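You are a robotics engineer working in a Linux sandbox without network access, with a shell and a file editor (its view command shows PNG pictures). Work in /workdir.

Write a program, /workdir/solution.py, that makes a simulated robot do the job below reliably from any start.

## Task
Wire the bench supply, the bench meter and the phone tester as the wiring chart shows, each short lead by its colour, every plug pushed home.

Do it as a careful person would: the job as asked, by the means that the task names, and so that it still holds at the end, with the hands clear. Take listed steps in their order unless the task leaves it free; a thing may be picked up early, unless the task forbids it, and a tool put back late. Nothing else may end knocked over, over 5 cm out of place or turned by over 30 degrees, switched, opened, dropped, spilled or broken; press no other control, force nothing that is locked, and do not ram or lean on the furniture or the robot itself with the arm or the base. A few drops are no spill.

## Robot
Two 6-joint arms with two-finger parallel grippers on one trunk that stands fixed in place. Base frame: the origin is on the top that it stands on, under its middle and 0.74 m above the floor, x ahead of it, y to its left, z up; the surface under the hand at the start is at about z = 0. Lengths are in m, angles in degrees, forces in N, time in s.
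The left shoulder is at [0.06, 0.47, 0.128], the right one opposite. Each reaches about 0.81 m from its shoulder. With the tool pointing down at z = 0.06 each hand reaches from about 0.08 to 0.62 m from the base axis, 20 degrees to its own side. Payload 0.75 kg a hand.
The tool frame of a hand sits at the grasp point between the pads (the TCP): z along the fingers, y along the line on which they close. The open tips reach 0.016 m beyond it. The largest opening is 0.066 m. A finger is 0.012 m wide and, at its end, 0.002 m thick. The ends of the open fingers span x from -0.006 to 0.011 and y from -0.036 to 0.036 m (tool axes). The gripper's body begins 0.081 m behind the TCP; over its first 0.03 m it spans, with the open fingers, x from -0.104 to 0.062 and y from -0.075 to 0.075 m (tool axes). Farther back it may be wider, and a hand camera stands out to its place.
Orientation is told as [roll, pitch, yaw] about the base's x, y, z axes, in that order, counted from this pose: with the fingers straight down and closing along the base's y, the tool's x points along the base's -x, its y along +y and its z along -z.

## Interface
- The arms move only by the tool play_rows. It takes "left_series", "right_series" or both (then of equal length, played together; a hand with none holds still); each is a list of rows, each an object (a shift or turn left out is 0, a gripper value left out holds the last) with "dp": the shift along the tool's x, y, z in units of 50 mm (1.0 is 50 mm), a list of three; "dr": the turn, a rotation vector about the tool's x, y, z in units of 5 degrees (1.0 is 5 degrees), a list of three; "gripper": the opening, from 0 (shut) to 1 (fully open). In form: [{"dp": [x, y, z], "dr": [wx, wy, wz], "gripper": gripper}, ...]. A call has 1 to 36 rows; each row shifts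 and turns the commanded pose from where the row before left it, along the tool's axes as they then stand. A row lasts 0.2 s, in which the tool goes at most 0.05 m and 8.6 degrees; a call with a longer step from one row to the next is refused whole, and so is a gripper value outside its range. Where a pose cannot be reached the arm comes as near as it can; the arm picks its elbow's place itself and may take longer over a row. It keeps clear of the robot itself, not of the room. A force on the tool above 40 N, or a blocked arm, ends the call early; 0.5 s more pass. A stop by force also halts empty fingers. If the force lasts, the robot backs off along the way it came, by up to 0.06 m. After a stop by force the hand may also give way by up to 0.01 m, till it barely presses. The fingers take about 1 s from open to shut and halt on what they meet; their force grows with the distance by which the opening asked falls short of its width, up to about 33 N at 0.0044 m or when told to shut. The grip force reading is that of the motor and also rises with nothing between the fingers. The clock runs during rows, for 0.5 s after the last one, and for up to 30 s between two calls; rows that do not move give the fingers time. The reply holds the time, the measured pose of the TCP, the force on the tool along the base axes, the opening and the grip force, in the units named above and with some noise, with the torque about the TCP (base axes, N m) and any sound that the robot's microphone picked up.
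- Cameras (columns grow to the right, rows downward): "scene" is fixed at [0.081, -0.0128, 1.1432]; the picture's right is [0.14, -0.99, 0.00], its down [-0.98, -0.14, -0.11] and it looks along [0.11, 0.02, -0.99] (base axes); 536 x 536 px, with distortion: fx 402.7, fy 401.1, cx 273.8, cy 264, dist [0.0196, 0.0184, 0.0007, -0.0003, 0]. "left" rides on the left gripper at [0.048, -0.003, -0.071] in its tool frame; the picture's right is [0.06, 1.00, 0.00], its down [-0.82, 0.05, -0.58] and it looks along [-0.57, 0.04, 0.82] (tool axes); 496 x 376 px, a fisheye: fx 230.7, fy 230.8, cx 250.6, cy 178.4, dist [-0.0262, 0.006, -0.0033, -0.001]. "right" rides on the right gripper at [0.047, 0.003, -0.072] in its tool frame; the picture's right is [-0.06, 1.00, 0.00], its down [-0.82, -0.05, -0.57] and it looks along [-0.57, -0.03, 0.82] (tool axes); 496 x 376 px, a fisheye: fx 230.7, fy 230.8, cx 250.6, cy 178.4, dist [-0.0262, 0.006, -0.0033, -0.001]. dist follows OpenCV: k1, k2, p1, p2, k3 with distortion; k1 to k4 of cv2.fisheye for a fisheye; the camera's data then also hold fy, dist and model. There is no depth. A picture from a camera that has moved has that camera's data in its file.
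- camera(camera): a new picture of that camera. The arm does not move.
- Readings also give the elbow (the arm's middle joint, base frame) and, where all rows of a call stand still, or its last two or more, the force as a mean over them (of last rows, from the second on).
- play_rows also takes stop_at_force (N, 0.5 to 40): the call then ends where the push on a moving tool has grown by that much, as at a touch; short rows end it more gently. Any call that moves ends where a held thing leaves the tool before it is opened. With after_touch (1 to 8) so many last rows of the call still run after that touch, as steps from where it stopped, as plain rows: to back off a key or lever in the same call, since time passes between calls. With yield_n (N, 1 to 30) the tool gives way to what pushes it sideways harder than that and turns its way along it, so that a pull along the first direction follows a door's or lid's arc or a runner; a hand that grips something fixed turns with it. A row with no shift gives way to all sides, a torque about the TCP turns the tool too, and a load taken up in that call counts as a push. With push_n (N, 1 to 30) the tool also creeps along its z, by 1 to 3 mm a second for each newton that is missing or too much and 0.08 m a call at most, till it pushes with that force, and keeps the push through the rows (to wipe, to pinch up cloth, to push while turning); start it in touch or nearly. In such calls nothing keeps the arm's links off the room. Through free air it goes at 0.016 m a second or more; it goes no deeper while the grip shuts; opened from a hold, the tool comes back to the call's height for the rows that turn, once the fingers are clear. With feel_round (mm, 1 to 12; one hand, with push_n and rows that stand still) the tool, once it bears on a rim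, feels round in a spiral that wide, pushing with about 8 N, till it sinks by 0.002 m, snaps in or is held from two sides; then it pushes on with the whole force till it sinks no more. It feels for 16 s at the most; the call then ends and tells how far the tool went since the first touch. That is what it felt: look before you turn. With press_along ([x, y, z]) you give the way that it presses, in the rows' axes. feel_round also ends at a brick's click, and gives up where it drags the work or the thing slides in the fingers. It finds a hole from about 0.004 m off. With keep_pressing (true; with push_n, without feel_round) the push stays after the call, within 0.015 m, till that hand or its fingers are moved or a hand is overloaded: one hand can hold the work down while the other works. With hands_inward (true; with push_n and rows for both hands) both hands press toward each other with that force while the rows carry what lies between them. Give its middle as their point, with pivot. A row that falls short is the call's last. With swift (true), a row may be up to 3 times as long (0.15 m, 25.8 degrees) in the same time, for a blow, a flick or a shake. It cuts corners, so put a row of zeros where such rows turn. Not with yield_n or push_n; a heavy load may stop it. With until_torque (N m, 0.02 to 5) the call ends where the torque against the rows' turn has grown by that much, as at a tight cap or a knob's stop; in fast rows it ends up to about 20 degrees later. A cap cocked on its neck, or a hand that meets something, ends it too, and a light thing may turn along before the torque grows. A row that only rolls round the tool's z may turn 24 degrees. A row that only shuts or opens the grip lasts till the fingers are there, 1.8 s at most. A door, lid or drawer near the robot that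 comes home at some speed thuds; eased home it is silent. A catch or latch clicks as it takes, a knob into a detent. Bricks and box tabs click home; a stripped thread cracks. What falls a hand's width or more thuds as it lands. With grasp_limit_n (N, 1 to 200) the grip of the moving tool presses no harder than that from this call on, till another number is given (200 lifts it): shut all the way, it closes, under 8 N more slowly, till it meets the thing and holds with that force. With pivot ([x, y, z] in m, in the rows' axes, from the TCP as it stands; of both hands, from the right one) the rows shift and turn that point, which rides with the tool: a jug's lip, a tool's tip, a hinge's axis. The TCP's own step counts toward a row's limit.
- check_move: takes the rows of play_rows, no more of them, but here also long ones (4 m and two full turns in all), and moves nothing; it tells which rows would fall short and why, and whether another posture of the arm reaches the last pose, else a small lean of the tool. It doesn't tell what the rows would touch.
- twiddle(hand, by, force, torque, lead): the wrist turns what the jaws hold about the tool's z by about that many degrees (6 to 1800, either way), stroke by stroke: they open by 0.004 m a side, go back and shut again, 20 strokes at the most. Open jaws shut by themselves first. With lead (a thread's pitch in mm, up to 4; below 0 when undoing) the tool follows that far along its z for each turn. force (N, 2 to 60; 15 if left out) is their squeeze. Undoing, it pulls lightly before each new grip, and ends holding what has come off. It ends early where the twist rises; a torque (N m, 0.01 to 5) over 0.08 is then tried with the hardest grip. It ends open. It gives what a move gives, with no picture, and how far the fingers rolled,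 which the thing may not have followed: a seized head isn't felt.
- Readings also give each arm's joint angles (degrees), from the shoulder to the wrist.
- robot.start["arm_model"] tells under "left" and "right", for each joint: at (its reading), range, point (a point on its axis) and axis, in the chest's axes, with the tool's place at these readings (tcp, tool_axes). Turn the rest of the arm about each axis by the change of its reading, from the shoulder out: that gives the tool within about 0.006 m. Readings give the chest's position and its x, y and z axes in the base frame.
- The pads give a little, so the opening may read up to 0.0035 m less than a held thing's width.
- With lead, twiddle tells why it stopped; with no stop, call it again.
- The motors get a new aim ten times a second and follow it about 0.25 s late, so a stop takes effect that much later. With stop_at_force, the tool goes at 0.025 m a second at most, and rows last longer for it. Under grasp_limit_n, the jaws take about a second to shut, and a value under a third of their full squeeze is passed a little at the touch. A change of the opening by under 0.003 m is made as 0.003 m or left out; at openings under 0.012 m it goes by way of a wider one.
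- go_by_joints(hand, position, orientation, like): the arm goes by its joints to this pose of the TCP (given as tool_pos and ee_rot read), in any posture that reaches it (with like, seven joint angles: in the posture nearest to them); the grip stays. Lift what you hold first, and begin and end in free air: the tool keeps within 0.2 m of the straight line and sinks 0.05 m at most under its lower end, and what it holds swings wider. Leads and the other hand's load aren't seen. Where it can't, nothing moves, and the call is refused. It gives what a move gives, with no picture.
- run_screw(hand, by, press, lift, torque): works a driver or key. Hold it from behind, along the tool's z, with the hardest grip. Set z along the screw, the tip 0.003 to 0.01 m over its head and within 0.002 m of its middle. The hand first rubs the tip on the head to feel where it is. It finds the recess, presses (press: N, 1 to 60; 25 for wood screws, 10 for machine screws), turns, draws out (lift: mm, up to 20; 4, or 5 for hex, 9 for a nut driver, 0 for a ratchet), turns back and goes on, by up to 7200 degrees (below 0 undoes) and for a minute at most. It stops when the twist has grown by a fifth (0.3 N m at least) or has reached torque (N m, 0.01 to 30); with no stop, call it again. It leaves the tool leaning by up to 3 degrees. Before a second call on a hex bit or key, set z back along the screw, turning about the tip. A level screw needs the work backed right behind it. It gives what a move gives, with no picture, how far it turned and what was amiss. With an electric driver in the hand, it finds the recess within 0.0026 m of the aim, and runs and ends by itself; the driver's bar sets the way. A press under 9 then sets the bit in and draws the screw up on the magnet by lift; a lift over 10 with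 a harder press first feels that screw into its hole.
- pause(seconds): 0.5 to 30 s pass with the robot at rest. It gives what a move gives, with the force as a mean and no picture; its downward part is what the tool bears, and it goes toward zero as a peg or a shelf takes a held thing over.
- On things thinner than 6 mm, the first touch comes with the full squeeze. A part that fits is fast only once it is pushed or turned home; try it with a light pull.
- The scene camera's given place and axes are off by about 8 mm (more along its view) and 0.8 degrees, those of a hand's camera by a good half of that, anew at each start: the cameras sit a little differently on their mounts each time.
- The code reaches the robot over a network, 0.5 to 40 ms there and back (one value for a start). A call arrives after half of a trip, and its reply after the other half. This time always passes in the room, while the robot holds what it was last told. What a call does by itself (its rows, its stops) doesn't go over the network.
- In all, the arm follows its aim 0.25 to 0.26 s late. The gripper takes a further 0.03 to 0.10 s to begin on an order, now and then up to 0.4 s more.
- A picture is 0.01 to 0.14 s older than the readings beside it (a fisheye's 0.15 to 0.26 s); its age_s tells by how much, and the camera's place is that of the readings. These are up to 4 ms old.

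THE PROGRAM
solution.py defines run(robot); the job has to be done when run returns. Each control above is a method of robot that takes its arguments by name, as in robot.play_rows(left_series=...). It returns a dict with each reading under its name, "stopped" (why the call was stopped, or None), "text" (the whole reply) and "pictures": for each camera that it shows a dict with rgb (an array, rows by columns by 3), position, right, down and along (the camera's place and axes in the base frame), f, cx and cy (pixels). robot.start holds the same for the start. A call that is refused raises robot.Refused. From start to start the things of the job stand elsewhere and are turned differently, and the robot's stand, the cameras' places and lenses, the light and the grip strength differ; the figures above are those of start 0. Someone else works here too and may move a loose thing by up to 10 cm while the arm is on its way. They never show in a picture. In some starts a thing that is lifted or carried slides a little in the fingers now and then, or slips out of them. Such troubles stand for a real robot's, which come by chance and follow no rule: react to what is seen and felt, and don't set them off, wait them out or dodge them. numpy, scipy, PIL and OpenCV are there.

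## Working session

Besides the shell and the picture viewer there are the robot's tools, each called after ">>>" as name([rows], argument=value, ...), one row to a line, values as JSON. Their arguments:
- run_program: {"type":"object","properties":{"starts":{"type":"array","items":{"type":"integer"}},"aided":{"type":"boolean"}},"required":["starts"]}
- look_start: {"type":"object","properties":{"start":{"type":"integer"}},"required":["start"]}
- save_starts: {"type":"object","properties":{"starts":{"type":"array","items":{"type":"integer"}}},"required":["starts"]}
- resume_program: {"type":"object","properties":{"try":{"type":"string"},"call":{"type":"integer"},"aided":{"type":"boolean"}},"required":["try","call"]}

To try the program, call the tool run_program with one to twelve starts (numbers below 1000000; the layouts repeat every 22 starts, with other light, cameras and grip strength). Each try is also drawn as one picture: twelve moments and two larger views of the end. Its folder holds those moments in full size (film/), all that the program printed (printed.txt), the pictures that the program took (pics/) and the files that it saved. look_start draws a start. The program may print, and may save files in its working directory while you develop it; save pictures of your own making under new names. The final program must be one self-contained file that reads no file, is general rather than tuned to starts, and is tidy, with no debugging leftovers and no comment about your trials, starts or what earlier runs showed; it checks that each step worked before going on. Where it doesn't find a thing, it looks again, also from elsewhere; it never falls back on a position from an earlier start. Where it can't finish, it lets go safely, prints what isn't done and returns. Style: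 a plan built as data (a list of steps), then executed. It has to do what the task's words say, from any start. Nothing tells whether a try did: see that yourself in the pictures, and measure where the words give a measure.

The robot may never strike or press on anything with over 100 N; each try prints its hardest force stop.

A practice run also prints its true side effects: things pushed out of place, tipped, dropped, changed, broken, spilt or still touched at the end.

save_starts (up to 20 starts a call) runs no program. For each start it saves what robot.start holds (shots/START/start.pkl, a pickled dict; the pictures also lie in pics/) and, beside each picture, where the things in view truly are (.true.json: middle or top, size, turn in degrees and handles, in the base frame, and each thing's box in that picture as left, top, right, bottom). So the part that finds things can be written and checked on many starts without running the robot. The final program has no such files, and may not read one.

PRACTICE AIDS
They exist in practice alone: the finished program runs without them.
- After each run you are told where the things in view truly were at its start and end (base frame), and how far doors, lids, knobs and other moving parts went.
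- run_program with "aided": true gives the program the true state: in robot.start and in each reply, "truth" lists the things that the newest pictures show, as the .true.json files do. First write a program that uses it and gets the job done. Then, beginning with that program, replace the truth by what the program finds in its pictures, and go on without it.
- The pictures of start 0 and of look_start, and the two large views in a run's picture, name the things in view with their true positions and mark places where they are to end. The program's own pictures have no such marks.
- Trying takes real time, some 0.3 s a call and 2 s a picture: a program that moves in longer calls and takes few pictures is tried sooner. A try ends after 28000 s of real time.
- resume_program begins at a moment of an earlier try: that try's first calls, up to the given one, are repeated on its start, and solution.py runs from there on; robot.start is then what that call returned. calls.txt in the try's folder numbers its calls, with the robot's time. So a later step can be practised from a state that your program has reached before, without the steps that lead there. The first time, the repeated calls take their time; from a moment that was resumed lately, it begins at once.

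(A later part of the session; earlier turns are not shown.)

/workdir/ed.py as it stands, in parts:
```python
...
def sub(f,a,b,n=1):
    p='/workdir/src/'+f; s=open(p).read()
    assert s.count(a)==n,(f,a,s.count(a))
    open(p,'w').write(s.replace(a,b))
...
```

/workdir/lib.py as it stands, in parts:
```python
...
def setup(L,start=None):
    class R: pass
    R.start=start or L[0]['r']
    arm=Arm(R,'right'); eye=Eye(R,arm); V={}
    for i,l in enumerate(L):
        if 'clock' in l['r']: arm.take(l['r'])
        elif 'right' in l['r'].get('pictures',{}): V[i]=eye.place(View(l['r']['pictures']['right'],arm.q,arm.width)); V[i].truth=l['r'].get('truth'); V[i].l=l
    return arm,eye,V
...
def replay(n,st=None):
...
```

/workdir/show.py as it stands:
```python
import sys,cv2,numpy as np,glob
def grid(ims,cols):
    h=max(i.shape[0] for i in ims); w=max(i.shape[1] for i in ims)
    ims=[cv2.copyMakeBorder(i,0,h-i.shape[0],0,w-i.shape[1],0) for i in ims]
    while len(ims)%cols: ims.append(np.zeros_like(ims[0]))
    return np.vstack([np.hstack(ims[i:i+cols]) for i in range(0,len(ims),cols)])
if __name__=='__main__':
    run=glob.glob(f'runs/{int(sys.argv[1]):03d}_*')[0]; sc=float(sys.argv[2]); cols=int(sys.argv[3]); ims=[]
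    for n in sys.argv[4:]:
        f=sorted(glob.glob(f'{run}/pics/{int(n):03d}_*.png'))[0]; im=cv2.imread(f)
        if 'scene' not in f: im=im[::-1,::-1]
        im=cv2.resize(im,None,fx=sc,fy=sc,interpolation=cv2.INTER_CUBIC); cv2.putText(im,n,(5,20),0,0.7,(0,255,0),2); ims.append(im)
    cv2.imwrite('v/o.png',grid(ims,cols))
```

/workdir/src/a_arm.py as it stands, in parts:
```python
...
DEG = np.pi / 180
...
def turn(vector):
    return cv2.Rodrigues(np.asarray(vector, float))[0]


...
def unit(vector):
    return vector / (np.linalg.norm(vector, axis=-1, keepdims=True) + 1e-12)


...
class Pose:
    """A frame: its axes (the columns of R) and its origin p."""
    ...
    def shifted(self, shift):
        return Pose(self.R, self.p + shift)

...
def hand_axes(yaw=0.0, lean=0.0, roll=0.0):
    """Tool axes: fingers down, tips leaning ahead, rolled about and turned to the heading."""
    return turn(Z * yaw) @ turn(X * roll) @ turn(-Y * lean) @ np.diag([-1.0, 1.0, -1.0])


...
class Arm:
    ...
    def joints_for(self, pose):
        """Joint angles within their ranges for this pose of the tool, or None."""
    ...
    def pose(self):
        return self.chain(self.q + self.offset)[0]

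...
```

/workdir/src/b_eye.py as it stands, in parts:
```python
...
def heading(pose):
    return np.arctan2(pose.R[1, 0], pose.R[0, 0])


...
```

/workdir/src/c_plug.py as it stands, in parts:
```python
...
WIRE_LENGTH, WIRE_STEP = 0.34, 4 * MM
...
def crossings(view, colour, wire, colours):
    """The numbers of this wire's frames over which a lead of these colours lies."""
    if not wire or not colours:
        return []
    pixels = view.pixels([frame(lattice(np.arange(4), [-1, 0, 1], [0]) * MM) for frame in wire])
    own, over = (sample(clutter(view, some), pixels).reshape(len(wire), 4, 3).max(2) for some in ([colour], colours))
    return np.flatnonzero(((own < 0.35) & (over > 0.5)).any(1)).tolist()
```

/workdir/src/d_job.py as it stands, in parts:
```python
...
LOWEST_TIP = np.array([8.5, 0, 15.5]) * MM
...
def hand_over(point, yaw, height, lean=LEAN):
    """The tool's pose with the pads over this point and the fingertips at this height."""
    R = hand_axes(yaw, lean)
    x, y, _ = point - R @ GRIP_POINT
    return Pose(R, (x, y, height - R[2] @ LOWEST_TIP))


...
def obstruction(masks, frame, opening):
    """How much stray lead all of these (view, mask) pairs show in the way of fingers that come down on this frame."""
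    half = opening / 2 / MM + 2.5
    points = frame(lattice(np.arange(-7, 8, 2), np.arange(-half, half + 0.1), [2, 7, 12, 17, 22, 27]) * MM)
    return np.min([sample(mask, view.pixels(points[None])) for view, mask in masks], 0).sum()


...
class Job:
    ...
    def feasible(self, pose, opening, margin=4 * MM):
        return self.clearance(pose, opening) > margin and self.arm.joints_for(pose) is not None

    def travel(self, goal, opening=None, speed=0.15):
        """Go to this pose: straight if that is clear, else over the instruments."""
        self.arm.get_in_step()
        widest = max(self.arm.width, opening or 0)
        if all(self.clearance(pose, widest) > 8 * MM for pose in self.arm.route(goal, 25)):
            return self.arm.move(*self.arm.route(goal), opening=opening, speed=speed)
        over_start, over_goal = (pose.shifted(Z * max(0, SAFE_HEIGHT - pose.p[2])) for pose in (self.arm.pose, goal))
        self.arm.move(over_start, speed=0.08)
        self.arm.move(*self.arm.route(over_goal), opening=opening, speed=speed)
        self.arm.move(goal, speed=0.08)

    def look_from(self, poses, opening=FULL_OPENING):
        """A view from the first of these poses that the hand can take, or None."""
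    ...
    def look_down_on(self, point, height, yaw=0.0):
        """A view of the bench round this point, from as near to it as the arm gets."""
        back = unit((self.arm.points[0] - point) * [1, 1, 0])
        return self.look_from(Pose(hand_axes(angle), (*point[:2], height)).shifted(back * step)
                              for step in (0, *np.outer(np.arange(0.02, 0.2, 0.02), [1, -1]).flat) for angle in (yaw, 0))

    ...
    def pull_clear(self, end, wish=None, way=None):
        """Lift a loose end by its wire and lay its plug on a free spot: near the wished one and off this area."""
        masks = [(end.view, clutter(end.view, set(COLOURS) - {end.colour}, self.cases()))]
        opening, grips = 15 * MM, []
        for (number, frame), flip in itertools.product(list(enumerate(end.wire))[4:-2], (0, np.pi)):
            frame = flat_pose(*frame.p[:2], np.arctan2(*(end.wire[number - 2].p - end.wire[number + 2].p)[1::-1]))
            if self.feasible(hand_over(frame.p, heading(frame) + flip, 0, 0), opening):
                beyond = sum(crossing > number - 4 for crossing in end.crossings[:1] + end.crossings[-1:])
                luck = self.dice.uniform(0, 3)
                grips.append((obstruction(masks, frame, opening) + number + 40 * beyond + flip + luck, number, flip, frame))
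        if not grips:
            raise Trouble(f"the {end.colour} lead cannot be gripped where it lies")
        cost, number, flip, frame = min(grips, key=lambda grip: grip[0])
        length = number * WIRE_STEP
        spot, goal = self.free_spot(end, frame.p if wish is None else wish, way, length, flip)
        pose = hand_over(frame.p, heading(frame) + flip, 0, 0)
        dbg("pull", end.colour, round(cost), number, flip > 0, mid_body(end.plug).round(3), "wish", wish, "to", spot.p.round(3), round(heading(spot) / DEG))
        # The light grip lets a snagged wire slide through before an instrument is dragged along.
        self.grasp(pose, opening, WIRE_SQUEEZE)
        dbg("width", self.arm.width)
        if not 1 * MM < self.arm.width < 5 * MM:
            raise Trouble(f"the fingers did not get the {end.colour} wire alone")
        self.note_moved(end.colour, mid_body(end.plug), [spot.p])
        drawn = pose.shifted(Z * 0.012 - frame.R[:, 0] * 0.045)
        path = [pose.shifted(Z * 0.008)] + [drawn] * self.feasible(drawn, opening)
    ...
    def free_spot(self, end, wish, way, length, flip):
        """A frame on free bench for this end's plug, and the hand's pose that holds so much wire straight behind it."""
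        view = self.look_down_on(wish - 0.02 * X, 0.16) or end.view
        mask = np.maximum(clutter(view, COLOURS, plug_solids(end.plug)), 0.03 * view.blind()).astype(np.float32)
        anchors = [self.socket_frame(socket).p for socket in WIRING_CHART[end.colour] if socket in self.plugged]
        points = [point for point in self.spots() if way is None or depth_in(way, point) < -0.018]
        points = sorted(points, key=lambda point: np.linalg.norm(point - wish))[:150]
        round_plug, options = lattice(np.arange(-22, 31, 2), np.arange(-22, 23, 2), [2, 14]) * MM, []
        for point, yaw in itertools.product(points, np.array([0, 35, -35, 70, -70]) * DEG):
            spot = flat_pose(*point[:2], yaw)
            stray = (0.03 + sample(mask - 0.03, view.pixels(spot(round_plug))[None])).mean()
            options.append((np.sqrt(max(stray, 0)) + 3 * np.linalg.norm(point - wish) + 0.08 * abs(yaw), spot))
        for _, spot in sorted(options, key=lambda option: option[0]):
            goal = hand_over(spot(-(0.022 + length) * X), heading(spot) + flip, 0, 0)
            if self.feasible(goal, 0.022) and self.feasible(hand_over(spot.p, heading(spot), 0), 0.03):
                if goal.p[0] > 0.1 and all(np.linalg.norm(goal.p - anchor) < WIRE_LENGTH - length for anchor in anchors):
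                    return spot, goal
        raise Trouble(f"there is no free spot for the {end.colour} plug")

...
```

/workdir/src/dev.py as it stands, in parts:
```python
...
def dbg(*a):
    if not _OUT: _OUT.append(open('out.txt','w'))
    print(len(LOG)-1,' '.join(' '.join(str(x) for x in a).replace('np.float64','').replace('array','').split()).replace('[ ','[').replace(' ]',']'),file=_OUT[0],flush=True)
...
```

```bash
cd /workdir && cat src/b_eye.py
```

```text
# ---------------------------------------------------------------- pictures

def ramp(value, start, end):
    return np.clip((value - start) / (end - start), 0, 1)


class View:
    """A picture of the hand's fisheye camera, with the arm's state when it was taken."""

    def __init__(self, picture, q, width):
        self.rgb = picture["rgb"].astype(np.float32)
        self.log = np.log(cv2.GaussianBlur(self.rgb, (0, 0), 0.7) + 6)
        self.focal = np.array([picture["f"], picture["fy"]])
        self.centre = np.array([picture["cx"], picture["cy"]])
        self.lens = np.r_[np.array(picture["dist"])[::-1], 1]
        self.q, self.width = q, width
        self.tool = self.pose = None

    def pixels(self, points):
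        local = (np.asarray(points) - self.pose.p) @ self.pose.R
        radius = np.hypot(local[..., :1], local[..., 1:2]) + 1e-12
        angle = np.arctan2(radius, local[..., 2:])
        bent = angle * np.polyval(self.lens, np.minimum(angle, 1.4) ** 2)
        return self.centre + self.focal * local[..., :2] * bent / radius

    def rays(self, pixels):
        flat = (np.asarray(pixels, float) - self.centre) / self.focal
        angle = bent = np.linalg.norm(flat, axis=-1, keepdims=True)
        for _ in range(8):
            angle = bent / np.polyval(self.lens, angle ** 2)
        return np.concatenate([unit(flat) * np.sin(angle), np.cos(angle)], -1) @ self.pose.R.T

    def on_plane(self, pixel, point, normal):
        ray = self.rays(pixel)
        return self.pose.p + ray * ((point - self.pose.p) @ normal) / (ray @ normal)

    def likeness(self, colour):
        """From 0 to 1, how much each pixel has this colour."""
        r, g, b = np.moveaxis(self.log, 2, 0)
        if colour == "red":
            return ramp(r - g, 0.4, 0.7) * ramp(g - b, 0.6, 0.4)
        if colour == "yellow":
            return ramp(g - b, 0.5, 0.8) * ramp(r - g, 0.6, 0.4)
        if colour == "blue":
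            return ramp(b - r, 0.35, 0.6) * ramp(b - g, 0.1, 0.25)
        if colour == "green":
            return ramp(g - r, 0.15, 0.35) * ramp(g - b, 0.0, 0.15)
        bright = self.log.max(2)
        around = cv2.morphologyEx(cv2.blur(bright, (5, 5)), cv2.MORPH_CLOSE, np.ones((61, 61), np.uint8))
        return ramp(around - bright, 0.5, 0.85) * ramp(np.ptp(self.log, axis=2), 0.65, 0.45)

    def covered(self, solids):
        """Mask of the pixels on which these convex solids, given by their corners, lie."""
        mask = np.zeros(self.rgb.shape[:2], np.uint8)
        for corners in solids:
            points = np.vstack([corners, (corners[:, None] + corners[None]).reshape(-1, 3) / 2])
            cv2.fillConvexPoly(mask, cv2.convexHull(self.pixels(points).round().astype(np.int32)), 1)
        return mask > 0

    def blind(self):
        """Mask of the fingers and of the dark border round the fisheye's circle."""
        rows, columns = np.indices(self.rgb.shape[:2])
        border = np.hypot(columns - self.centre[0], rows - self.centre[1]) > 1.03 * self.focal[0]
        return border | self.covered([self.tool(part) for part in finger_parts(self.width)])

    def passed_over(self, solids=()):
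        return ndimage.binary_dilation(self.blind() | self.covered(solids), iterations=3)


def sample(image, pixels, smooth=cv2.INTER_LINEAR):
    pixels = np.asarray(pixels, np.float32)
    return cv2.remap(image, pixels[..., 0], pixels[..., 1], smooth)


def finger_parts(width):
    """Convex pieces of both fingers, in tool axes."""
    pieces = ([(16, -3, 9, 0, 2.5), (-38, -23, 19, 6, 27)],
              [(-38, -23, 19, 6, 27), (-44, -25, 26, 6.5, 28)],
              [(-44, -25, 26, 6.5, 28), (-58, -30, 26, 7.5, 30)])
    return [np.array([(x * MM, side * (width / 2 + y * MM), z * MM)
                      for z, front, rear, inner, outer in piece for x in (front, rear) for y in (inner, outer)])
            for side in (-1, 1) for piece in pieces]


def fingertip_pixels(views):
    """The corners of the open fingertips in tool axes, and where the pictures show them."""
    view, zoom, found = views[-1], 4, []
    bright = np.percentile([v.rgb.max(2) for v in views], 70, axis=0).astype(np.float32)
    for side in (-1, 1):
        corner = np.array([8.2, side * 33.3, 15.5]) * MM
        guess = view.pixels(view.tool(corner))
        left, top = guess.astype(int) - 32
        patch = cv2.resize(bright[top:top + 64, left:left + 64], None, fx=zoom, fy=zoom, interpolation=cv2.INTER_CUBIC)
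        labels, count = ndimage.label(patch < np.percentile(patch, [5, 75]).mean())
        if count:
            rows, columns = np.nonzero(labels == np.bincount(labels[labels > 0]).argmax())
            points = (np.c_[columns, rows] + 0.5) / zoom - 0.5 + [left, top]
            reach = points @ unit(view.pixels(view.tool(corner + np.array([1.5, -side, 0]) * MM)) - guess)
            tip = points[reach > reach.max() - 0.4].mean(0)
            if np.abs(tip - guess).max() < 28:
                found.append((corner, tip))
    return found


# ---------------------------------------------------------------- instruments
# An instrument's frame lies at the foot of its front's middle: x into the case, y left, z up.

SOCKETS = {
    "meter": {"A": (20 * MM, "red"), "COM": (-20 * MM, "black")},
    "supply": {"+": (35 * MM, "red"), "-": (0.0, "black"), "ID": (-35 * MM, "blue")},
    "tester": {"+": (35 * MM, "red"), "-": (0.0, "black"), "ID": (-35 * MM, "blue")},
}
SOCKET_HEIGHT = 31.5 * MM
CASE = np.array([110, 116, 80]) * MM
HEIGHTS = {"meter": 80 * MM, "supply": 80 * MM, "tester": 93 * MM}
CASE_CORNERS = np.array([(x, y, z) for x in (0, 1) for y in (-0.5, 0.5) for z in (0, 1)]) * CASE


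def flat_pose(x, y, yaw, z=0.0):
    return Pose(turn(Z * yaw), (x, y, z))


def heading(pose):
    return np.arctan2(pose.R[1, 0], pose.R[0, 0])


def socket_point(instrument, label):
    return np.array([0, SOCKETS[instrument][label][0], SOCKET_HEIGHT])


def circle(angles):
    return np.stack([0 * angles, np.cos(angles), np.sin(angles)], -1)


def find_instruments(view):
    """Rough frames of the instruments whose rows of socket rings this view shows from above."""
    cell = 1.5 * MM
    xs = view.pose.p[0] + np.arange(0.07, 0.32, cell)
    ys = view.pose.p[1] + np.arange(-0.25, 0.25, cell)
    grid = np.stack(np.broadcast_arrays(xs[:, None], ys[None], SOCKET_HEIGHT), -1)
    image = np.dstack([view.likeness(c) for c in ("red", "blue", "yellow", "green")]
                      + [view.log[..., 0], view.log.max(2), ~view.blind()]).astype(np.float32)
    red, blue, yellow, green, redness, bright, free = range(7)
    # Only the upper part of a ring counts, since a plug hides the rest.
    ways = circle(np.linspace(-20, 200, 8) * DEG)
    inner, outer = (np.array([sample(image, view.pixels(grid + way * radius)) for way in ways])
                    for radius in (5.7 * MM, 11.8 * MM))
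    seen = inner[..., free] * outer[..., free] * (1 - outer[..., :green].max(-1))
    darker = ramp(outer[..., bright] - inner[..., bright], 0.1, 0.45) * (1 - inner[..., :yellow].max(-1))
    rings = {"red": np.maximum(inner[..., red], inner[..., yellow]), "blue": inner[..., blue],
             "black": np.maximum(darker, inner[..., yellow])}
    is_green = outer[..., green].mean(0)
    is_light = ramp(outer[..., bright].mean(0) - inner[..., redness].mean(0), -0.3, -0.1)
    fronts = {"tester": is_green, "supply": (1 - is_green) * is_light, "meter": (1 - is_green) * (1 - is_light)}
    found = {}
    for name, sockets in SOCKETS.items():
        maps = [(offset, (rings[colour] * seen).mean(0) * (ramp(fronts[name], 0.2, 0.6) if colour == "red" else 1))
                for offset, colour in sockets.values()]
        best = 0.6
        for yaw in np.arange(-32, 33, 2) * DEG:
            across = np.array([-np.sin(yaw), np.cos(yaw)]) / cell
            score = np.prod([ndimage.shift(ring, -offset * across, order=1) for offset, ring in maps], 0)
            score = cv2.GaussianBlur(score ** (1 / len(maps)), (0, 0), 0.6)
            i, j = np.unravel_index(score.argmax(), score.shape)
            if score[i, j] > best:
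                best, found[name] = score[i, j], flat_pose(xs[i], ys[j], yaw)
    return found


def ring_pixel(view, socket, share=0.7, solids=()):
    """The pixel of the middle of the ring near this socket frame, if that share of its rim is seen."""
    step, count = 0.25 * MM, 48
    ways = circle(np.arange(count) * 2 * np.pi / count)
    radii = 4 * MM + step * np.arange(37)
    terms, rays = np.c_[np.ones(count), ways[:, 1:]], np.arange(count)
    hidden, centre = (view.blind() | view.covered(solids)).astype(np.float32), socket.p
    for _ in range(4):
        pixels = view.pixels(centre + (ways[:, None] * radii[:, None]) @ socket.R.T)
        profiles = sample(view.rgb, pixels, cv2.INTER_CUBIC)
        free = sample(hidden, pixels)[:, 10:25].max(1) < 0.5
        if free.mean() < share:
            return None
        rim = np.median(profiles[free, 10:27], 0)
        misfit = np.stack([((profiles[:, k:k + 17] - rim) ** 2).mean((1, 2)) for k in range(21)], 1)
        k = misfit[:, 1:-1].argmin(1) + 1
        before, at, after = misfit[rays, k - 1], misfit[rays, k], misfit[rays, k + 1]
        shifts = step * (k - 10 + np.clip(0.5 * (before - after) / np.maximum(before - 2 * at + after, 1e-9), -1, 1))
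        weights = good = free * (at < 0.5 * rim.var(0).mean()) * 1.0
        for _ in range(3):
            fit = np.linalg.lstsq(terms * weights[:, None], shifts * weights, rcond=None)[0]
            left = np.abs(shifts - terms @ fit)
            weights = good / (1 + (left / (0.4 * MM)) ** 2)
        centre = centre + socket.R[:, 1:] @ fit[1:]
    return view.pixels(centre) if (good * (left < 0.7 * MM)).mean() >= share else None


class Eye:
    """The hand camera. It learns its mount and the arm's joint offsets from the socket rings."""

    def __init__(self, robot, arm):
        self.robot, self.arm = robot, arm
        picture = robot.start["pictures"][arm.side]
        axes = turn(turn_vector(np.stack([picture[name] for name in ("right", "down", "along")], 1)))
        self.mount = self.given_mount = arm.read_pose.inverse() @ Pose(axes, picture["position"])

    def place(self, view):
        view.tool = self.arm.chain(view.q + self.arm.offset)[0]
        view.pose = view.tool @ self.mount
        return view

    def look(self):
        picture = self.robot.camera(camera=self.arm.side)["pictures"][self.arm.side]
        return self.place(View(picture, self.arm.q, self.arm.width))

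    def calibrate(self, views, sightings, fronts):
        """Fit joint offsets, mount and instrument frames together; gives the frames and the misfit in pixels."""
        names, tips = list(fronts), fingertip_pixels(views)
        spread = np.r_[np.array([0.4, 0.5, 0.5, 1.5, 1.5, 3]) * DEG, [4 * MM] * 3, [0.8 * DEG] * 3]

        def misfit(x):
            self.arm.offset, self.mount = x[:6], self.given_mount.moved(x[6:12])
            frames = {name: flat_pose(*place) for name, place in zip(names, x[12:].reshape(-1, 3))}
            for view in views:
                self.place(view)
            rings = [view.pixels(frames[name](socket_point(name, label))) - pixel
                     for view, name, label, pixel in sightings]
            fingers = [views[0].pixels(views[0].tool(corner)) - pixel for corner, pixel in tips]
            return np.r_[np.ravel(rings) / 0.3, np.ravel(fingers) / 0.6, x[:12] / spread], frames, rings

        x = np.r_[self.arm.offset, self.given_mount.way_to(self.mount),
                  np.ravel([(*fronts[name].p[:2], heading(fronts[name])) for name in names])]
        x = least_squares(lambda x: misfit(x)[0], x, loss="soft_l1", f_scale=1.5, x_scale=0.01, max_nfev=40).x
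        _, frames, rings = misfit(x)
        return frames, np.median(np.linalg.norm(rings, axis=1))


def ring_sightings(view, fronts):
    found = [(view, name, label, ring_pixel(view, front @ Pose(p=socket_point(name, label))))
             for name, front in fronts.items() for label in SOCKETS[name]]
    return [sighting for sighting in found if sighting[3] is not None]
```

```bash
cd /workdir && cat src/c_plug.py src/dev.py; cat ed.py mk.sh; cat t35.py
```

```text
# ---------------------------------------------------------------- plugs
# A plug's frame lies in the middle of its body's front: x along the pin, z up through a flat.

PIN, BODY, FLAT, WIRE = 16 * MM, 29 * MM, 5.5 * MM, 1.7 * MM
COLOURS = ("red", "black", "blue", "yellow")
WIRE_LENGTH, WIRE_STEP = 0.34, 4 * MM
MID_BODY = Pose(p=-BODY / 2 * X)


def turned_part(sides, *profile):
    """Corners of a part with so many sides, from (x, half width across the flats) in mm."""
    rim = circle((np.arange(sides) + 0.5) * 2 * np.pi / sides) / np.cos(np.pi / sides)
    return np.vstack([(x * X + half * rim) * MM for x, half in profile])


# The eight-sided body, the sleeve behind it and the first stretch of wire.
PLUG_PARTS = [turned_part(8, (0, 5.5), (-26, 5.5), (-29.1, 4.5)), turned_part(16, (-29, 3.1), (-36.6, 2.9)),
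              turned_part(8, (-37, 1.7), (-45, 1.7))]


def outline(view, plug):
    """Points of the plug (in its own frame) on its outline in this view, and the outward normals there."""
    parts = PLUG_PARTS
    pixels = [view.pixels(plug(part)).astype(np.float32) for part in parts]
    hulls = [cv2.convexHull(p, returnPoints=False)[:, 0] for p in pixels]
    points, normals = [], []
    for k in (0, 1):
        others = [pixels[i][hulls[i]] for i in range(3) if i != k]
        for a, b in zip(hulls[k], np.roll(hulls[k], -1)):
            edge = pixels[k][b] - pixels[k][a]
            count = int(np.linalg.norm(edge) / 2) + 1
            for share in (np.arange(count) + 0.5) / count:
                pixel = (pixels[k][a] + edge * share).tolist()
                if all(cv2.pointPolygonTest(other, pixel, True) < -1.2 for other in others):
                    points.append(parts[k][a] + (parts[k][b] - parts[k][a]) * share)
                    normals.append(unit(np.array([edge[1], -edge[0]])))
    return np.reshape(points, (-1, 3)), np.reshape(normals, (-1, 2))


def find_edges(view, likeness, pixels, normals, reach):
    """Where along these normals the plug's colour ends, and how clearly (0 to 1)."""
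    steps = np.arange(-reach - 3, reach + 3.1, 0.5)
    line = pixels[:, None] + normals[:, None] * steps[:, None]
    colours, like = sample(view.rgb, line, cv2.INTER_CUBIC), sample(likeness, line)
    slope = np.linalg.norm(ndimage.gaussian_filter1d(colours, 1.2, axis=1, order=1), axis=2)
    ending = like[:, :-10] * (1 - like[:, 10:])
    score = slope[:, 5:-5] * ending * np.exp(-0.5 * (steps[5:-5] / reach) ** 2)
    rows, k = np.arange(len(pixels))[:, None], score.argmax(1)[:, None]
    clear = ending[rows, k][:, 0]
    k = k + 3 + slope[rows, k + np.arange(3, 8)].argmax(1)[:, None]
    near = k + np.arange(-3, 4)
    weights = np.maximum(slope[rows, near] - 0.6 * slope[rows, k], 1e-9)
    return pixels + normals * ((steps[near] * weights).sum(1) / weights.sum(1))[:, None], clear


def fit_plug(views, colour, plug, expected, spread, reaches=(5, 3, 2), behind=0.0):
    """Fit the plug's outline, from so far behind its front, in these views; gives its pose and the share that fits.

    `spread` tells how far it may lie from `expected`: shifts along and turns about its axes, at mid-body.
    A seventh unknown is the number of pixels by which blur swells the outline.
    """
    likenesses = [view.likeness(colour) for view in views]
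    way = np.r_[Pose().way_to((expected @ MID_BODY).inverse() @ plug @ MID_BODY), 0]
    spread, share = np.r_[spread, 0.15], 0.0

    def pose_at(way):
        return expected @ MID_BODY @ Pose().moved(way[:6]) @ MID_BODY.inverse()

    for reach in reaches:
        edges = []
        for view, likeness in zip(views, likenesses):
            points, normals = outline(view, plug)
            points, normals = points[points[:, 0] <= -behind], normals[points[:, 0] <= -behind]
            if len(points) < 8:
                return plug, 0.0
            edges.append((view, points, normals, *find_edges(view, likeness, view.pixels(plug(points)), normals, reach)))
        clear = np.concatenate([edge[-1] for edge in edges]) > 0.3

        def gaps(way):
            pose = pose_at(way)
            return way[6] + np.concatenate([((view.pixels(pose(points)) - found) * normals).sum(1)
                                            for view, points, normals, found, _ in edges])

        for _ in range(4):
            gap = gaps(way)
            weight = clear / 0.8 / np.sqrt(1 + (gap / (0.25 * reach)) ** 2)
            slopes = np.stack([(gaps(way + 1e-5 * e) - gap) / 1e-5 for e in np.eye(7)], 1)
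            system = np.vstack([slopes * weight[:, None], np.diag(1 / spread)])
            way = way - np.linalg.lstsq(system, np.r_[gap * weight, way / spread], rcond=None)[0]
        plug, share = pose_at(way), np.mean(clear & (np.abs(gaps(way)) < 0.9))
    return plug, share


def spread_of(x, y, z, roll, pitch, yaw):
    return np.array([x * MM, y * MM, z * MM, roll * DEG, pitch * DEG, yaw * DEG])


def mid_body(plug):
    return plug(MID_BODY.p)


def find_plugs(view, colour, solids, least=0.5):
    """Plugs of this colour that lie on the bench in this view, best first; `solids` are passed over."""
    half = 0.06 + 0.6 * view.pose.p[2]
    xs, ys = (centre + np.arange(-half, half, MM) for centre in view.tool.p[:2])
    grid = np.stack(np.broadcast_arrays(xs[:, None], ys[None], FLAT), -1)
    top = sample(clutter(view, [colour], solids), view.pixels(grid))
    i, j = np.mgrid[-36:37, -36:37]
    best, yaws = np.zeros_like(top), np.zeros_like(top)
    for yaw in np.arange(-180, 180, 10) * DEG:
        ahead, aside = i * np.cos(yaw) + j * np.sin(yaw), np.abs(j * np.cos(yaw) - i * np.sin(yaw))
        zones = [(0.8, (np.abs(ahead) < 13.5) & (aside < 5)), (0.2, (np.abs(ahead + 25) < 9) & (aside < 2)),
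                 (-0.6, (np.abs(ahead) < 18) & (np.abs(aside - 10) < 2)), (-0.3, (np.abs(ahead - 22) < 4) & (aside < 6))]
        score = cv2.filter2D(top, -1, sum(weight * zone / zone.sum() for weight, zone in zones).astype(np.float32))
        yaws[score > best] = yaw
        best = np.maximum(best, score)
    plugs = []
    for _ in range(6):
        i, j = np.unravel_index(best.argmax(), best.shape)
        if best[i, j] < least:
            break
        fits = []
        for yaw in (yaws[i, j], yaws[i, j] + np.pi):
            guess = flat_pose(xs[i], ys[j], yaw, FLAT) @ MID_BODY.inverse()
            fits.append(fit_plug([view], colour, guess, guess, spread_of(5, 5, 0.5, 1, 1, 10)))
        plug, share = fits[1] if fits[1][1] > fits[0][1] + 0.08 else fits[0]
        if share > least:
            plugs.append((share + best[i, j], plug))
        best[np.hypot(xs[:, None] - xs[i], ys[None] - ys[j]) < 14 * MM] = 0
    return distinct(plug for _, plug in sorted(plugs, key=lambda entry: -entry[0]))


def distinct(plugs):
    """These plugs without those that lie on the body or sleeve of an earlier one."""
    kept = []
    for plug in plugs:
        apart = [np.abs(other.inverse()(mid_body(plug)) + 0.6 * BODY * X) for other in kept]
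        if all(along > BODY or aside > 1.6 * FLAT for along, aside, _ in apart):
            kept.append(plug)
    return kept


def plug_solids(plug):
    return [plug(part) for part in PLUG_PARTS]


def clutter(view, colours, solids=()):
    """From 0 to 1, how much each pixel outside these solids looks like a lead of these colours."""
    return (np.max([view.likeness(colour) for colour in colours], 0) * ~view.passed_over(solids)).astype(np.float32)


def trace_wire(view, colour, plug, count):
    """Frames along the wire behind this plug, x towards the plug, followed also where something hides it."""
    own = clutter(view, [colour])
    hidden = cv2.dilate(clutter(view, set(COLOURS) - {colour}), None)
    prices = 1.4 - np.max([1.5 * cv2.GaussianBlur(own, (0, 0), 0.6), hidden, 1.4 * view.passed_over()], 0)
    prices, bends = prices.astype(np.float32), np.arange(-24, 25, 6) * DEG
    paths = np.array([[(*plug(np.array([-38, aside, 0]) * MM)[:2], heading(plug))] for aside in range(-4, 5)])
    costs = 0.1 * np.abs(np.arange(-4, 5))
    for _ in range(count):
        x, y, yaw = paths[:, -1].T[..., None]
        yaw = yaw + bends
        ends = np.stack([x - WIRE_STEP * np.cos(yaw), y - WIRE_STEP * np.sin(yaw), yaw], -1)
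        price = np.mean([sample(prices, view.pixels((share * ends + (1 - share) * paths[:, -1:]) * [1, 1, 0] + WIRE * Z))
                         for share in (0.5, 1)], 0)
        costs, ends = np.ravel(costs[:, None] + price + 1.2 * bends ** 2), ends.reshape(-1, 3)
        order = costs.argsort()
        cells = (ends[order] / [1.5 * MM, 1.5 * MM, 12 * DEG]).round() @ [1e8, 1e4, 1]
        kept = order[np.sort(np.unique(cells, return_index=True)[1])[:400]]
        paths, costs = np.concatenate([paths[kept // len(bends)], ends[kept, None]], 1), costs[kept]
    frames = [flat_pose(*place, WIRE) for place in paths[0]]
    shown = np.flatnonzero(sample(own, view.pixels([[frame.p for frame in frames]]))[0] > 0.4)
    return frames[:shown[-1] + 1] if len(shown) > 2 else []


def crossings(view, colour, wire, colours):
    """The numbers of this wire's frames over which a lead of these colours lies."""
    if not wire or not colours:
        return []
    pixels = view.pixels([frame(lattice(np.arange(4), [-1, 0, 1], [0]) * MM) for frame in wire])
    own, over = (sample(clutter(view, some), pixels).reshape(len(wire), 4, 3).max(2) for some in ([colour], colours))
    return np.flatnonzero(((own < 0.35) & (over > 0.5)).any(1)).tolist()

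# ---- dev
import pickle, time, traceback
np.set_printoptions(suppress=True,linewidth=200)
LOG=[]
class Rec:
    def __init__(s,robot): s._r=robot; s.start=robot.start; s.Refused=robot.Refused; LOG.append(dict(name='start',r=robot.start)); s.truth=robot.start.get('truth')
    def __getattr__(s,n):
        def f(**k):
            if len(LOG)>MAXCALLS: raise RuntimeError('too many calls')
            r=getattr(s._r,n)(**k); LOG.append(dict(name=n,k=k,r=r))
            if n=='camera': s.truth=r.get('truth')
            if r.get('heard') not in (None,'snap'): dbg('HEARD',r['heard'])
            return r
        return f
MAXCALLS=1700
def tag(**k): LOG[-1].update(k)
def save(): pickle.dump(LOG,open('log.pkl','wb'))
_OUT=[]
def dbg(*a):
    if not _OUT: _OUT.append(open('out.txt','w'))
    print(len(LOG)-1,' '.join(' '.join(str(x) for x in a).replace('np.float64','').replace('array','').split()).replace('[ ','[').replace(' ]',']'),file=_OUT[0],flush=True)
def dbg_cal(j): tag(cal=(j.arm.offset,j.eye.given_mount.way_to(j.eye.mount),{n:(*f.p[:2],heading(f)) for n,f in j.fronts.items()}),plugged=set(j.plugged))
def mmdeg(w): return (w/np.repeat([MM,DEG],3)).round(1)
def dbg_front(j,name):
    f=j.fronts[name]; dbg_cal(j); t=[u for u in j.arm.robot.truth or [] if name in u['name']]
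    dbg('front',name,(f(X*.0553)[:2]/MM).round(1),round(heading(f)/DEG,1),*([('true',t[0]['centre'][:2],t[0]['yaw']+90)] if t else []))
def dbg_plug(j,c,p):
    tag(plug=(c,p.R,p.p)); m=p(-.0105*X); t=[u for u in j.arm.robot.truth or [] if u['name']==c+' test plug']
    if not t: return ''
    u=min(t,key=lambda u:np.linalg.norm(m-u['centre'])); return 'err',((m-u['centre'])/MM).round(1),round(heading(p)/DEG-u['yaw']-90),round(np.arcsin(p.R[2,0])/DEG+90-u.get('tilt',90))
_run=run
def run(robot):
    t=time.time()
    try: _run(Rec(robot))
    except Exception: dbg(traceback.format_exc())
    dbg('END real s',round(time.time()-t),'cpu',round(time.process_time())); save()
import sys
def sub(f,a,b,n=1):
    p='/workdir/src/'+f; s=open(p).read()
    assert s.count(a)==n,(f,a,s.count(a))
    open(p,'w').write(s.replace(a,b))
def between(f,a,b,new):
    p='/workdir/src/'+f; s=open(p).read(); i=s.index(a); j=s.index(b,i) if b else len(s)
    open(p,'w').write(s[:i]+new+s[j:])
cd /workdir; cat src/[a-z]_*.py src/dev.py > solution.py; python3 -m py_compile solution.py
from lib import *
L,V,T=replay(12,16); arm,eye,_=setup(L[:2])
bad=0
for i in range(3,len(L),7):
    if 'clock' in L[i]['r']:
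        arm.take(L[i]['r']); q=arm.joints_for(arm.pose)
        if q is None or np.abs(q-arm.q).max()>1e-3: bad+=1; print(i,q,arm.q)
print(bad)
arm.take(L[395]['r']); print([ (arm.joints_for(p)/DEG).round() for p in arm.route(Pose(hand_axes(),(.3,-.1,.15)))])
for y in (.1,0,-.1,-.3,-.4,-.47): print(y,[int(arm.joints_for(hand_over(np.array([x,y,0]),0,0,0)) is not None) for x in np.arange(.08,.42,.03)],[int(arm.joints_for(Pose(hand_axes(),(x,y,.16))) is not None) for x in np.arange(.08,.42,.03)])
```

```bash
cd /workdir && cat lib.py | head -60; cat > t36.py <<'E'
from lib import *
L,V,T=replay(12,16); arm,eye,_=setup(L[:2])
xs=np.arange(.08,.42,.03)
print(xs.round(2))
for h in (0,.08,.16):
  for y in (.14,.1,.06,.02,-.3,-.4,-.47):
    print(h,y,[''.join(str(int(arm.joints_for(hand_over(np.array([x,y,0]),0,h,l*DEG)) is not None)) for x in xs) for l in (0,15)], 'out',[''.join(str(int(arm.joints_for(Pose(turn(np.cross(unit((np.array([x,y,0])-arm.points[0])*[1,1,0]),Z)*l*DEG)@hand_axes(),(x,y,h))) is not None)) for x in xs) for l in (10,20,30)])
print(arm.range/DEG, arm.points[0])
E
python3 t36.py; grep -h "leads" runs/012_*/out.txt; grep -h "survey" runs/012_*/out.txt
```

```text
import glob,pickle,time,sys
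for _f in sorted(glob.glob('/workdir/src/[a-z]_*.py')): exec(compile(open(_f).read(),_f,'exec'))
np.set_printoptions(suppress=True,linewidth=200)
from show import grid
def loadlog(n,s=None): return pickle.load(open(glob.glob(f'/workdir/runs/{n:03d}_start{"*" if s is None else s}/log.pkl')[0],'rb'))
def setup(L,start=None):
    class R: pass
    R.start=start or L[0]['r']
    arm=Arm(R,'right'); eye=Eye(R,arm); V={}
    for i,l in enumerate(L):
        if 'clock' in l['r']: arm.take(l['r'])
        elif 'right' in l['r'].get('pictures',{}): V[i]=eye.place(View(l['r']['pictures']['right'],arm.q,arm.width)); V[i].truth=l['r'].get('truth'); V[i].l=l
    return arm,eye,V
def usecal(st,arm,eye,V):
    o,m,F=pickle.load(open('/workdir/cal.pkl','rb'))[st]; arm.offset=o; eye.mount=eye.given_mount.moved(m)
    for v in V.values(): eye.place(v)
    return {n:flat_pose(*f) for n,f in F.items()}
def crop(v,c,r,z,pts=(),label='',gamma=1,ry=None):
    ry=ry or r; c=np.round(c).astype(int); im=cv2.copyMakeBorder((255*(v.rgb/255)**gamma).astype(np.uint8),200,200,200,200,0)[c[1]+200-ry:c[1]+200+ry,c[0]+200-r:c[0]+200+r,::-1]
    im=cv2.resize(im,None,fx=z,fy=z,interpolation=cv2.INTER_CUBIC)
    for P,col in zip(pts,[(0,255,0),(255,0,255),(0,255,255),(255,255,0)]):
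        for p in np.reshape(P,(-1,2)): cv2.circle(im,tuple((((p-c+[r,ry]+.5)*z-.5)*16).astype(int)),16,col,-1,cv2.LINE_AA,4)
    im=im[::-1,::-1].copy(); cv2.putText(im,str(label),(3,14),0,0.45,(0,255,0),1); return im
def replay(n,st=None):
    L=loadlog(n,st); arm,eye,V=setup(L); o,m,_=next(l['cal'] for l in L if 'cal' in l); arm.offset=o; eye.mount=eye.given_mount.moved(m); F={}; P=set()
    for i,l in enumerate(L):
        if 'cal' in l: F={k:flat_pose(*f) for k,f in l['cal'][2].items()}; P=l['plugged']
        if i in V:
            v=eye.place(V[i]); v.fronts=F; v.plugged=P
            if 'plug' in l: v.colour=l['plug'][0]; v.plug=Pose(*l['plug'][1:])
    lines=[l.strip() for l in open(glob.glob(f'/workdir/runs/{n:03d}_start{"*" if st is None else st}/out.txt')[0])]
    return L,V,[(int(l.split()[0]),l) for l in lines if l[:1].isdigit()]
def mmdeg(w): return (w/np.repeat([MM,DEG],3)).round(1)
def whole(v,label='',z=1,pts=(),gamma=.8): return crop(v,(248,188),248,z,pts,label,gamma,188)
[0.08 0.11 0.14 0.17 0.2  0.23 0.26 0.29 0.32 0.35 0.38 0.41]
0 0.14 ['000000000000', '000000000000'] out ['111110000000', '111111110000', '111111111110']
0 0.1 ['111110000000', '111111100000'] out ['111111111000', '111111111110', '111111111111']
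0 0.06 ['111111111000', '111111111100'] out ['111111111110', '111111111111', '111111111111']
0 0.02 ['111111111110', '111111111111'] out ['111111111111', '111111111111', '111111111111']
0 -0.3 ['111111111111', '111111111111'] out ['111111111111', '111111111111', '000111111111']
0 -0.4 ['111111111111', '100111111111'] out ['000111111111', '000001111111', '000000111111']
0 -0.47 ['001111111111', '000011111111'] out ['000011111111', '000001111111', '000000011111']
0.08 0.14 ['000000000000', '000000000000'] out ['111100000000', '111111110000', '111111111110']
0.08 0.1 ['111100000000', '111111000000'] out ['111111110000', '111111111110', '111111111111']
0.08 0.06 ['111111110000', '111111111100'] out ['111111111110', '111111111111', '111111111111']
0.08 0.02 ['111111111100', '111111111111'] out ['111111111111', '111111111111', '111111111111']
0.08 -0.3 ['111111111111', '111111111111'] out ['111111111111', '111111111111', '111111111111']
0.08 -0.4 ['111111111111', '111111111111'] out ['111111111111', '111111111111', '011111111111']
0.08 -0.47 ['111111111111', '111111111111'] out ['111111111111', '011111111111', '001111111111']
0.16 0.14 ['000000000000', '000000000000'] out ['000000000000', '111110000000', '111111111000']
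0.16 0.1 ['000000000000', '000000000000'] out ['111111000000', '111111111000', '111111111111']
0.16 0.06 ['111110000000', '111111100000'] out ['111111111000', '111111111110', '111111111111']
0.16 0.02 ['111111110000', '111111111100'] out ['111111111110', '111111111111', '111111111111']
0.16 -0.3 ['111111111111', '111111111111'] out ['111111111111', '111111111111', '111111111111']
0.16 -0.4 ['111111111111', '111111111111'] out ['111111111111', '111111111111', '111111111111']
0.16 -0.47 ['111111111111', '111111111111'] out ['111111111111', '111111111111', '011111111111']
[[-175.  175.]
 [-104.   70.]
 [   2.  178.]
 [-175.  175.]
 [-105.  126.]
 [-175.  175.]] [ 0.06   -0.4699  0.08  ]
37 == finding the leads
43 leads {'red': [[0.331, -0.204], [0.292, -0.309]], 'black': [[0.336, -0.258], [0.408, -0.105]], 'blue': [[0.341, -0.055], [0.278, -0.148]], 'yellow': [[0.302, 0.106], [0.257, 0.002]]}
37 == finding the leads
49 leads {'red': [[0.277, -0.098], [0.333, -0.194]], 'black': [[0.423, -0.413], [0.452, -0.524]], 'blue': [[0.348, -0.154], [0.338, -0.042]], 'yellow': [[0.301, 0.125], [0.353, 0.025]]}
37 == finding the leads
43 leads {'red': [[0.363, -0.166], [0.342, -0.277]], 'black': [[0.257, -0.241], [0.198, -0.335], [0.408, -0.092]], 'blue': [[0.302, -0.049], [0.278, -0.159]], 'yellow': [[0.252, 0.127], [0.266, 0.014]]}
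37 == finding the leads
49 leads {'red': [[0.319, -0.162], [0.333, -0.274]], 'black': [[0.351, -0.402], [0.401, -0.501], [0.27, -0.548]], 'blue': [[0.296, -0.121], [0.254, -0.229]], 'yellow': [[0.258, 0.04], [0.262, -0.073]]}
37 == finding the leads
46 leads {'red': [[0.25, -0.149], [0.302, -0.265]], 'black': [[0.494, -0.082], [0.321, -0.35], [0.366, -0.453]], 'blue': [[0.303, -0.119], [0.261, -0.229]], 'yellow': [[0.238, -0.051], [0.225, 0.061]]}
37 == finding the leads
46 leads {'red': [[0.301, -0.174], [0.329, -0.284]], 'black': [[0.395, -0.107], [0.426, -0.403]], 'blue': [[0.292, -0.126], [0.307, -0.238]], 'yellow': [[0.282, -0.082], [0.325, 0.022]]}
37 survey 12 45 0.22 [-0. 0.31 0.04 -1.35 0.9 -3.37] {'tester': (([0.4035, -0.3077, 0.]), (-0.2)), 'supply': (([0.404 , -0.1725, 0.]), (-0.2)), 'meter': (([0.3905, -0.0396, 0.]), (-0.3))}
37 survey 12 46 0.13 [0. 0.18 0.17 -4.33 1.38 -0.48] {'tester': (([0.3918, -0.3198, 0.]), (-3.5)), 'supply': (([0.4028, -0.1822, 0.]), (-2.5)), 'meter': (([0.4109, -0.0466, 0.]), (-1.5))}
37 survey 12 39 0.2 [-0. -0.34 0.33 4.83 -1.12 0.05] {'tester': (([0.4043, -0.2931, 0.]), (1.7)), 'supply': (([0.4003, -0.1577, 0.]), (1.5)), 'meter': (([0.397 , -0.0228, 0.]), (1.1))}
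37 survey 12 43 0.21 [0. 0.15 -0.44 1.88 1.06 -1.72] {'tester': (([0.3868, -0.3016, 0.]), (-3.8)), 'supply': (([0.4017, -0.1666, 0.]), (0.5)), 'meter': (([0.3901, -0.0245, 0.]), (13.1))}
37 survey 12 46 0.23 [-0. -0.17 0.22 3.5 1.13 1.41] {'tester': (([0.3861, -0.2989, 0.]), (-8.0)), 'supply': (([0.3959, -0.1574, 0.]), (1.5)), 'meter': (([0.3844, -0.0208, 0.]), (4.0))}
37 survey 12 43 0.15 [0. 0.05 0.09 -0.55 0.02 -0.46] {'tester': (([0.4045, -0.3119, 0.]), (1.7)), 'supply': (([0.3947, -0.1715, 0.]), (0.0)), 'meter': (([0.3884, -0.037 , 0.]), (-1.4))}
```

```bash
cd /workdir && cat > e1.py <<'E'
from ed import *
f='d_job.py'
sub(f,'''    def travel(self, goal,''','''    def stretched(self, pose, further=0.0):
        """This pose, leaned outwards about the fingertips till the arm reaches it, also when it is shifted further."""
        axis = np.cross(unit((pose.p - self.arm.points[0]) * [1, 1, 0]), Z)
        for angle in (0, 10, 20, 30):
            R = turn(axis * angle * DEG) @ pose.R
            leaned = Pose(R, pose(LOWEST_TIP) - R @ LOWEST_TIP)
            if self.arm.joints_for(leaned.shifted(further)) is not None:
                return leaned
        return pose

    def travel(self, goal,''')
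sub(f,'''        return self.look_from(Pose(hand_axes(angle), (*point[:2], height)).shifted(back * step)
''','''        return self.look_from(self.stretched(Pose(hand_axes(angle), (*point[:2], height)).shifted(back * step))
''')
sub(f,'''            if self.feasible(hand_over(frame.p, heading(frame) + flip, 0, 0), opening):
                beyond = sum(crossing > number - 4 for crossing in end.crossings[:1] + end.crossings[-1:])
                luck = self.dice.uniform(0, 3)
                grips.append((obstruction(masks, frame, opening) + number + 40 * beyond + flip + luck, number, flip, frame))
''','''            pose = self.stretched(hand_over(frame.p, heading(frame) + flip, 0, 0), Z * (0.06 + number * WIRE_STEP))
            if self.feasible(pose, opening):
                beyond = sum(crossing > number - 4 for crossing in end.crossings[:1] + end.crossings[-1:])
                cost = obstruction(masks, frame, opening) + number + 40 * beyond + flip + self.dice.uniform(0, 3)
                grips.append((cost, number, flip, frame, pose))
''')
sub(f,'''        cost, number, flip, frame = min(grips''','''        cost, number, flip, frame, pose = min(grips''')
sub(f,'''        pose = hand_over(frame.p, heading(frame) + flip, 0, 0)
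        dbg("pull"''','''        dbg("pull"''')
sub(f,'''            goal = hand_over(spot(-(0.022 + length) * X), heading(spot) + flip, 0, 0)
''','''            goal = hand_over(spot(-(0.022 + length) * X), heading(spot) + flip, 0, 0)
            goal = self.stretched(goal, spot.R[:, 0] * length + Z * (0.06 + length))
''')
E
python3 e1.py && sh mk.sh && echo ok
```

```text
ok
```

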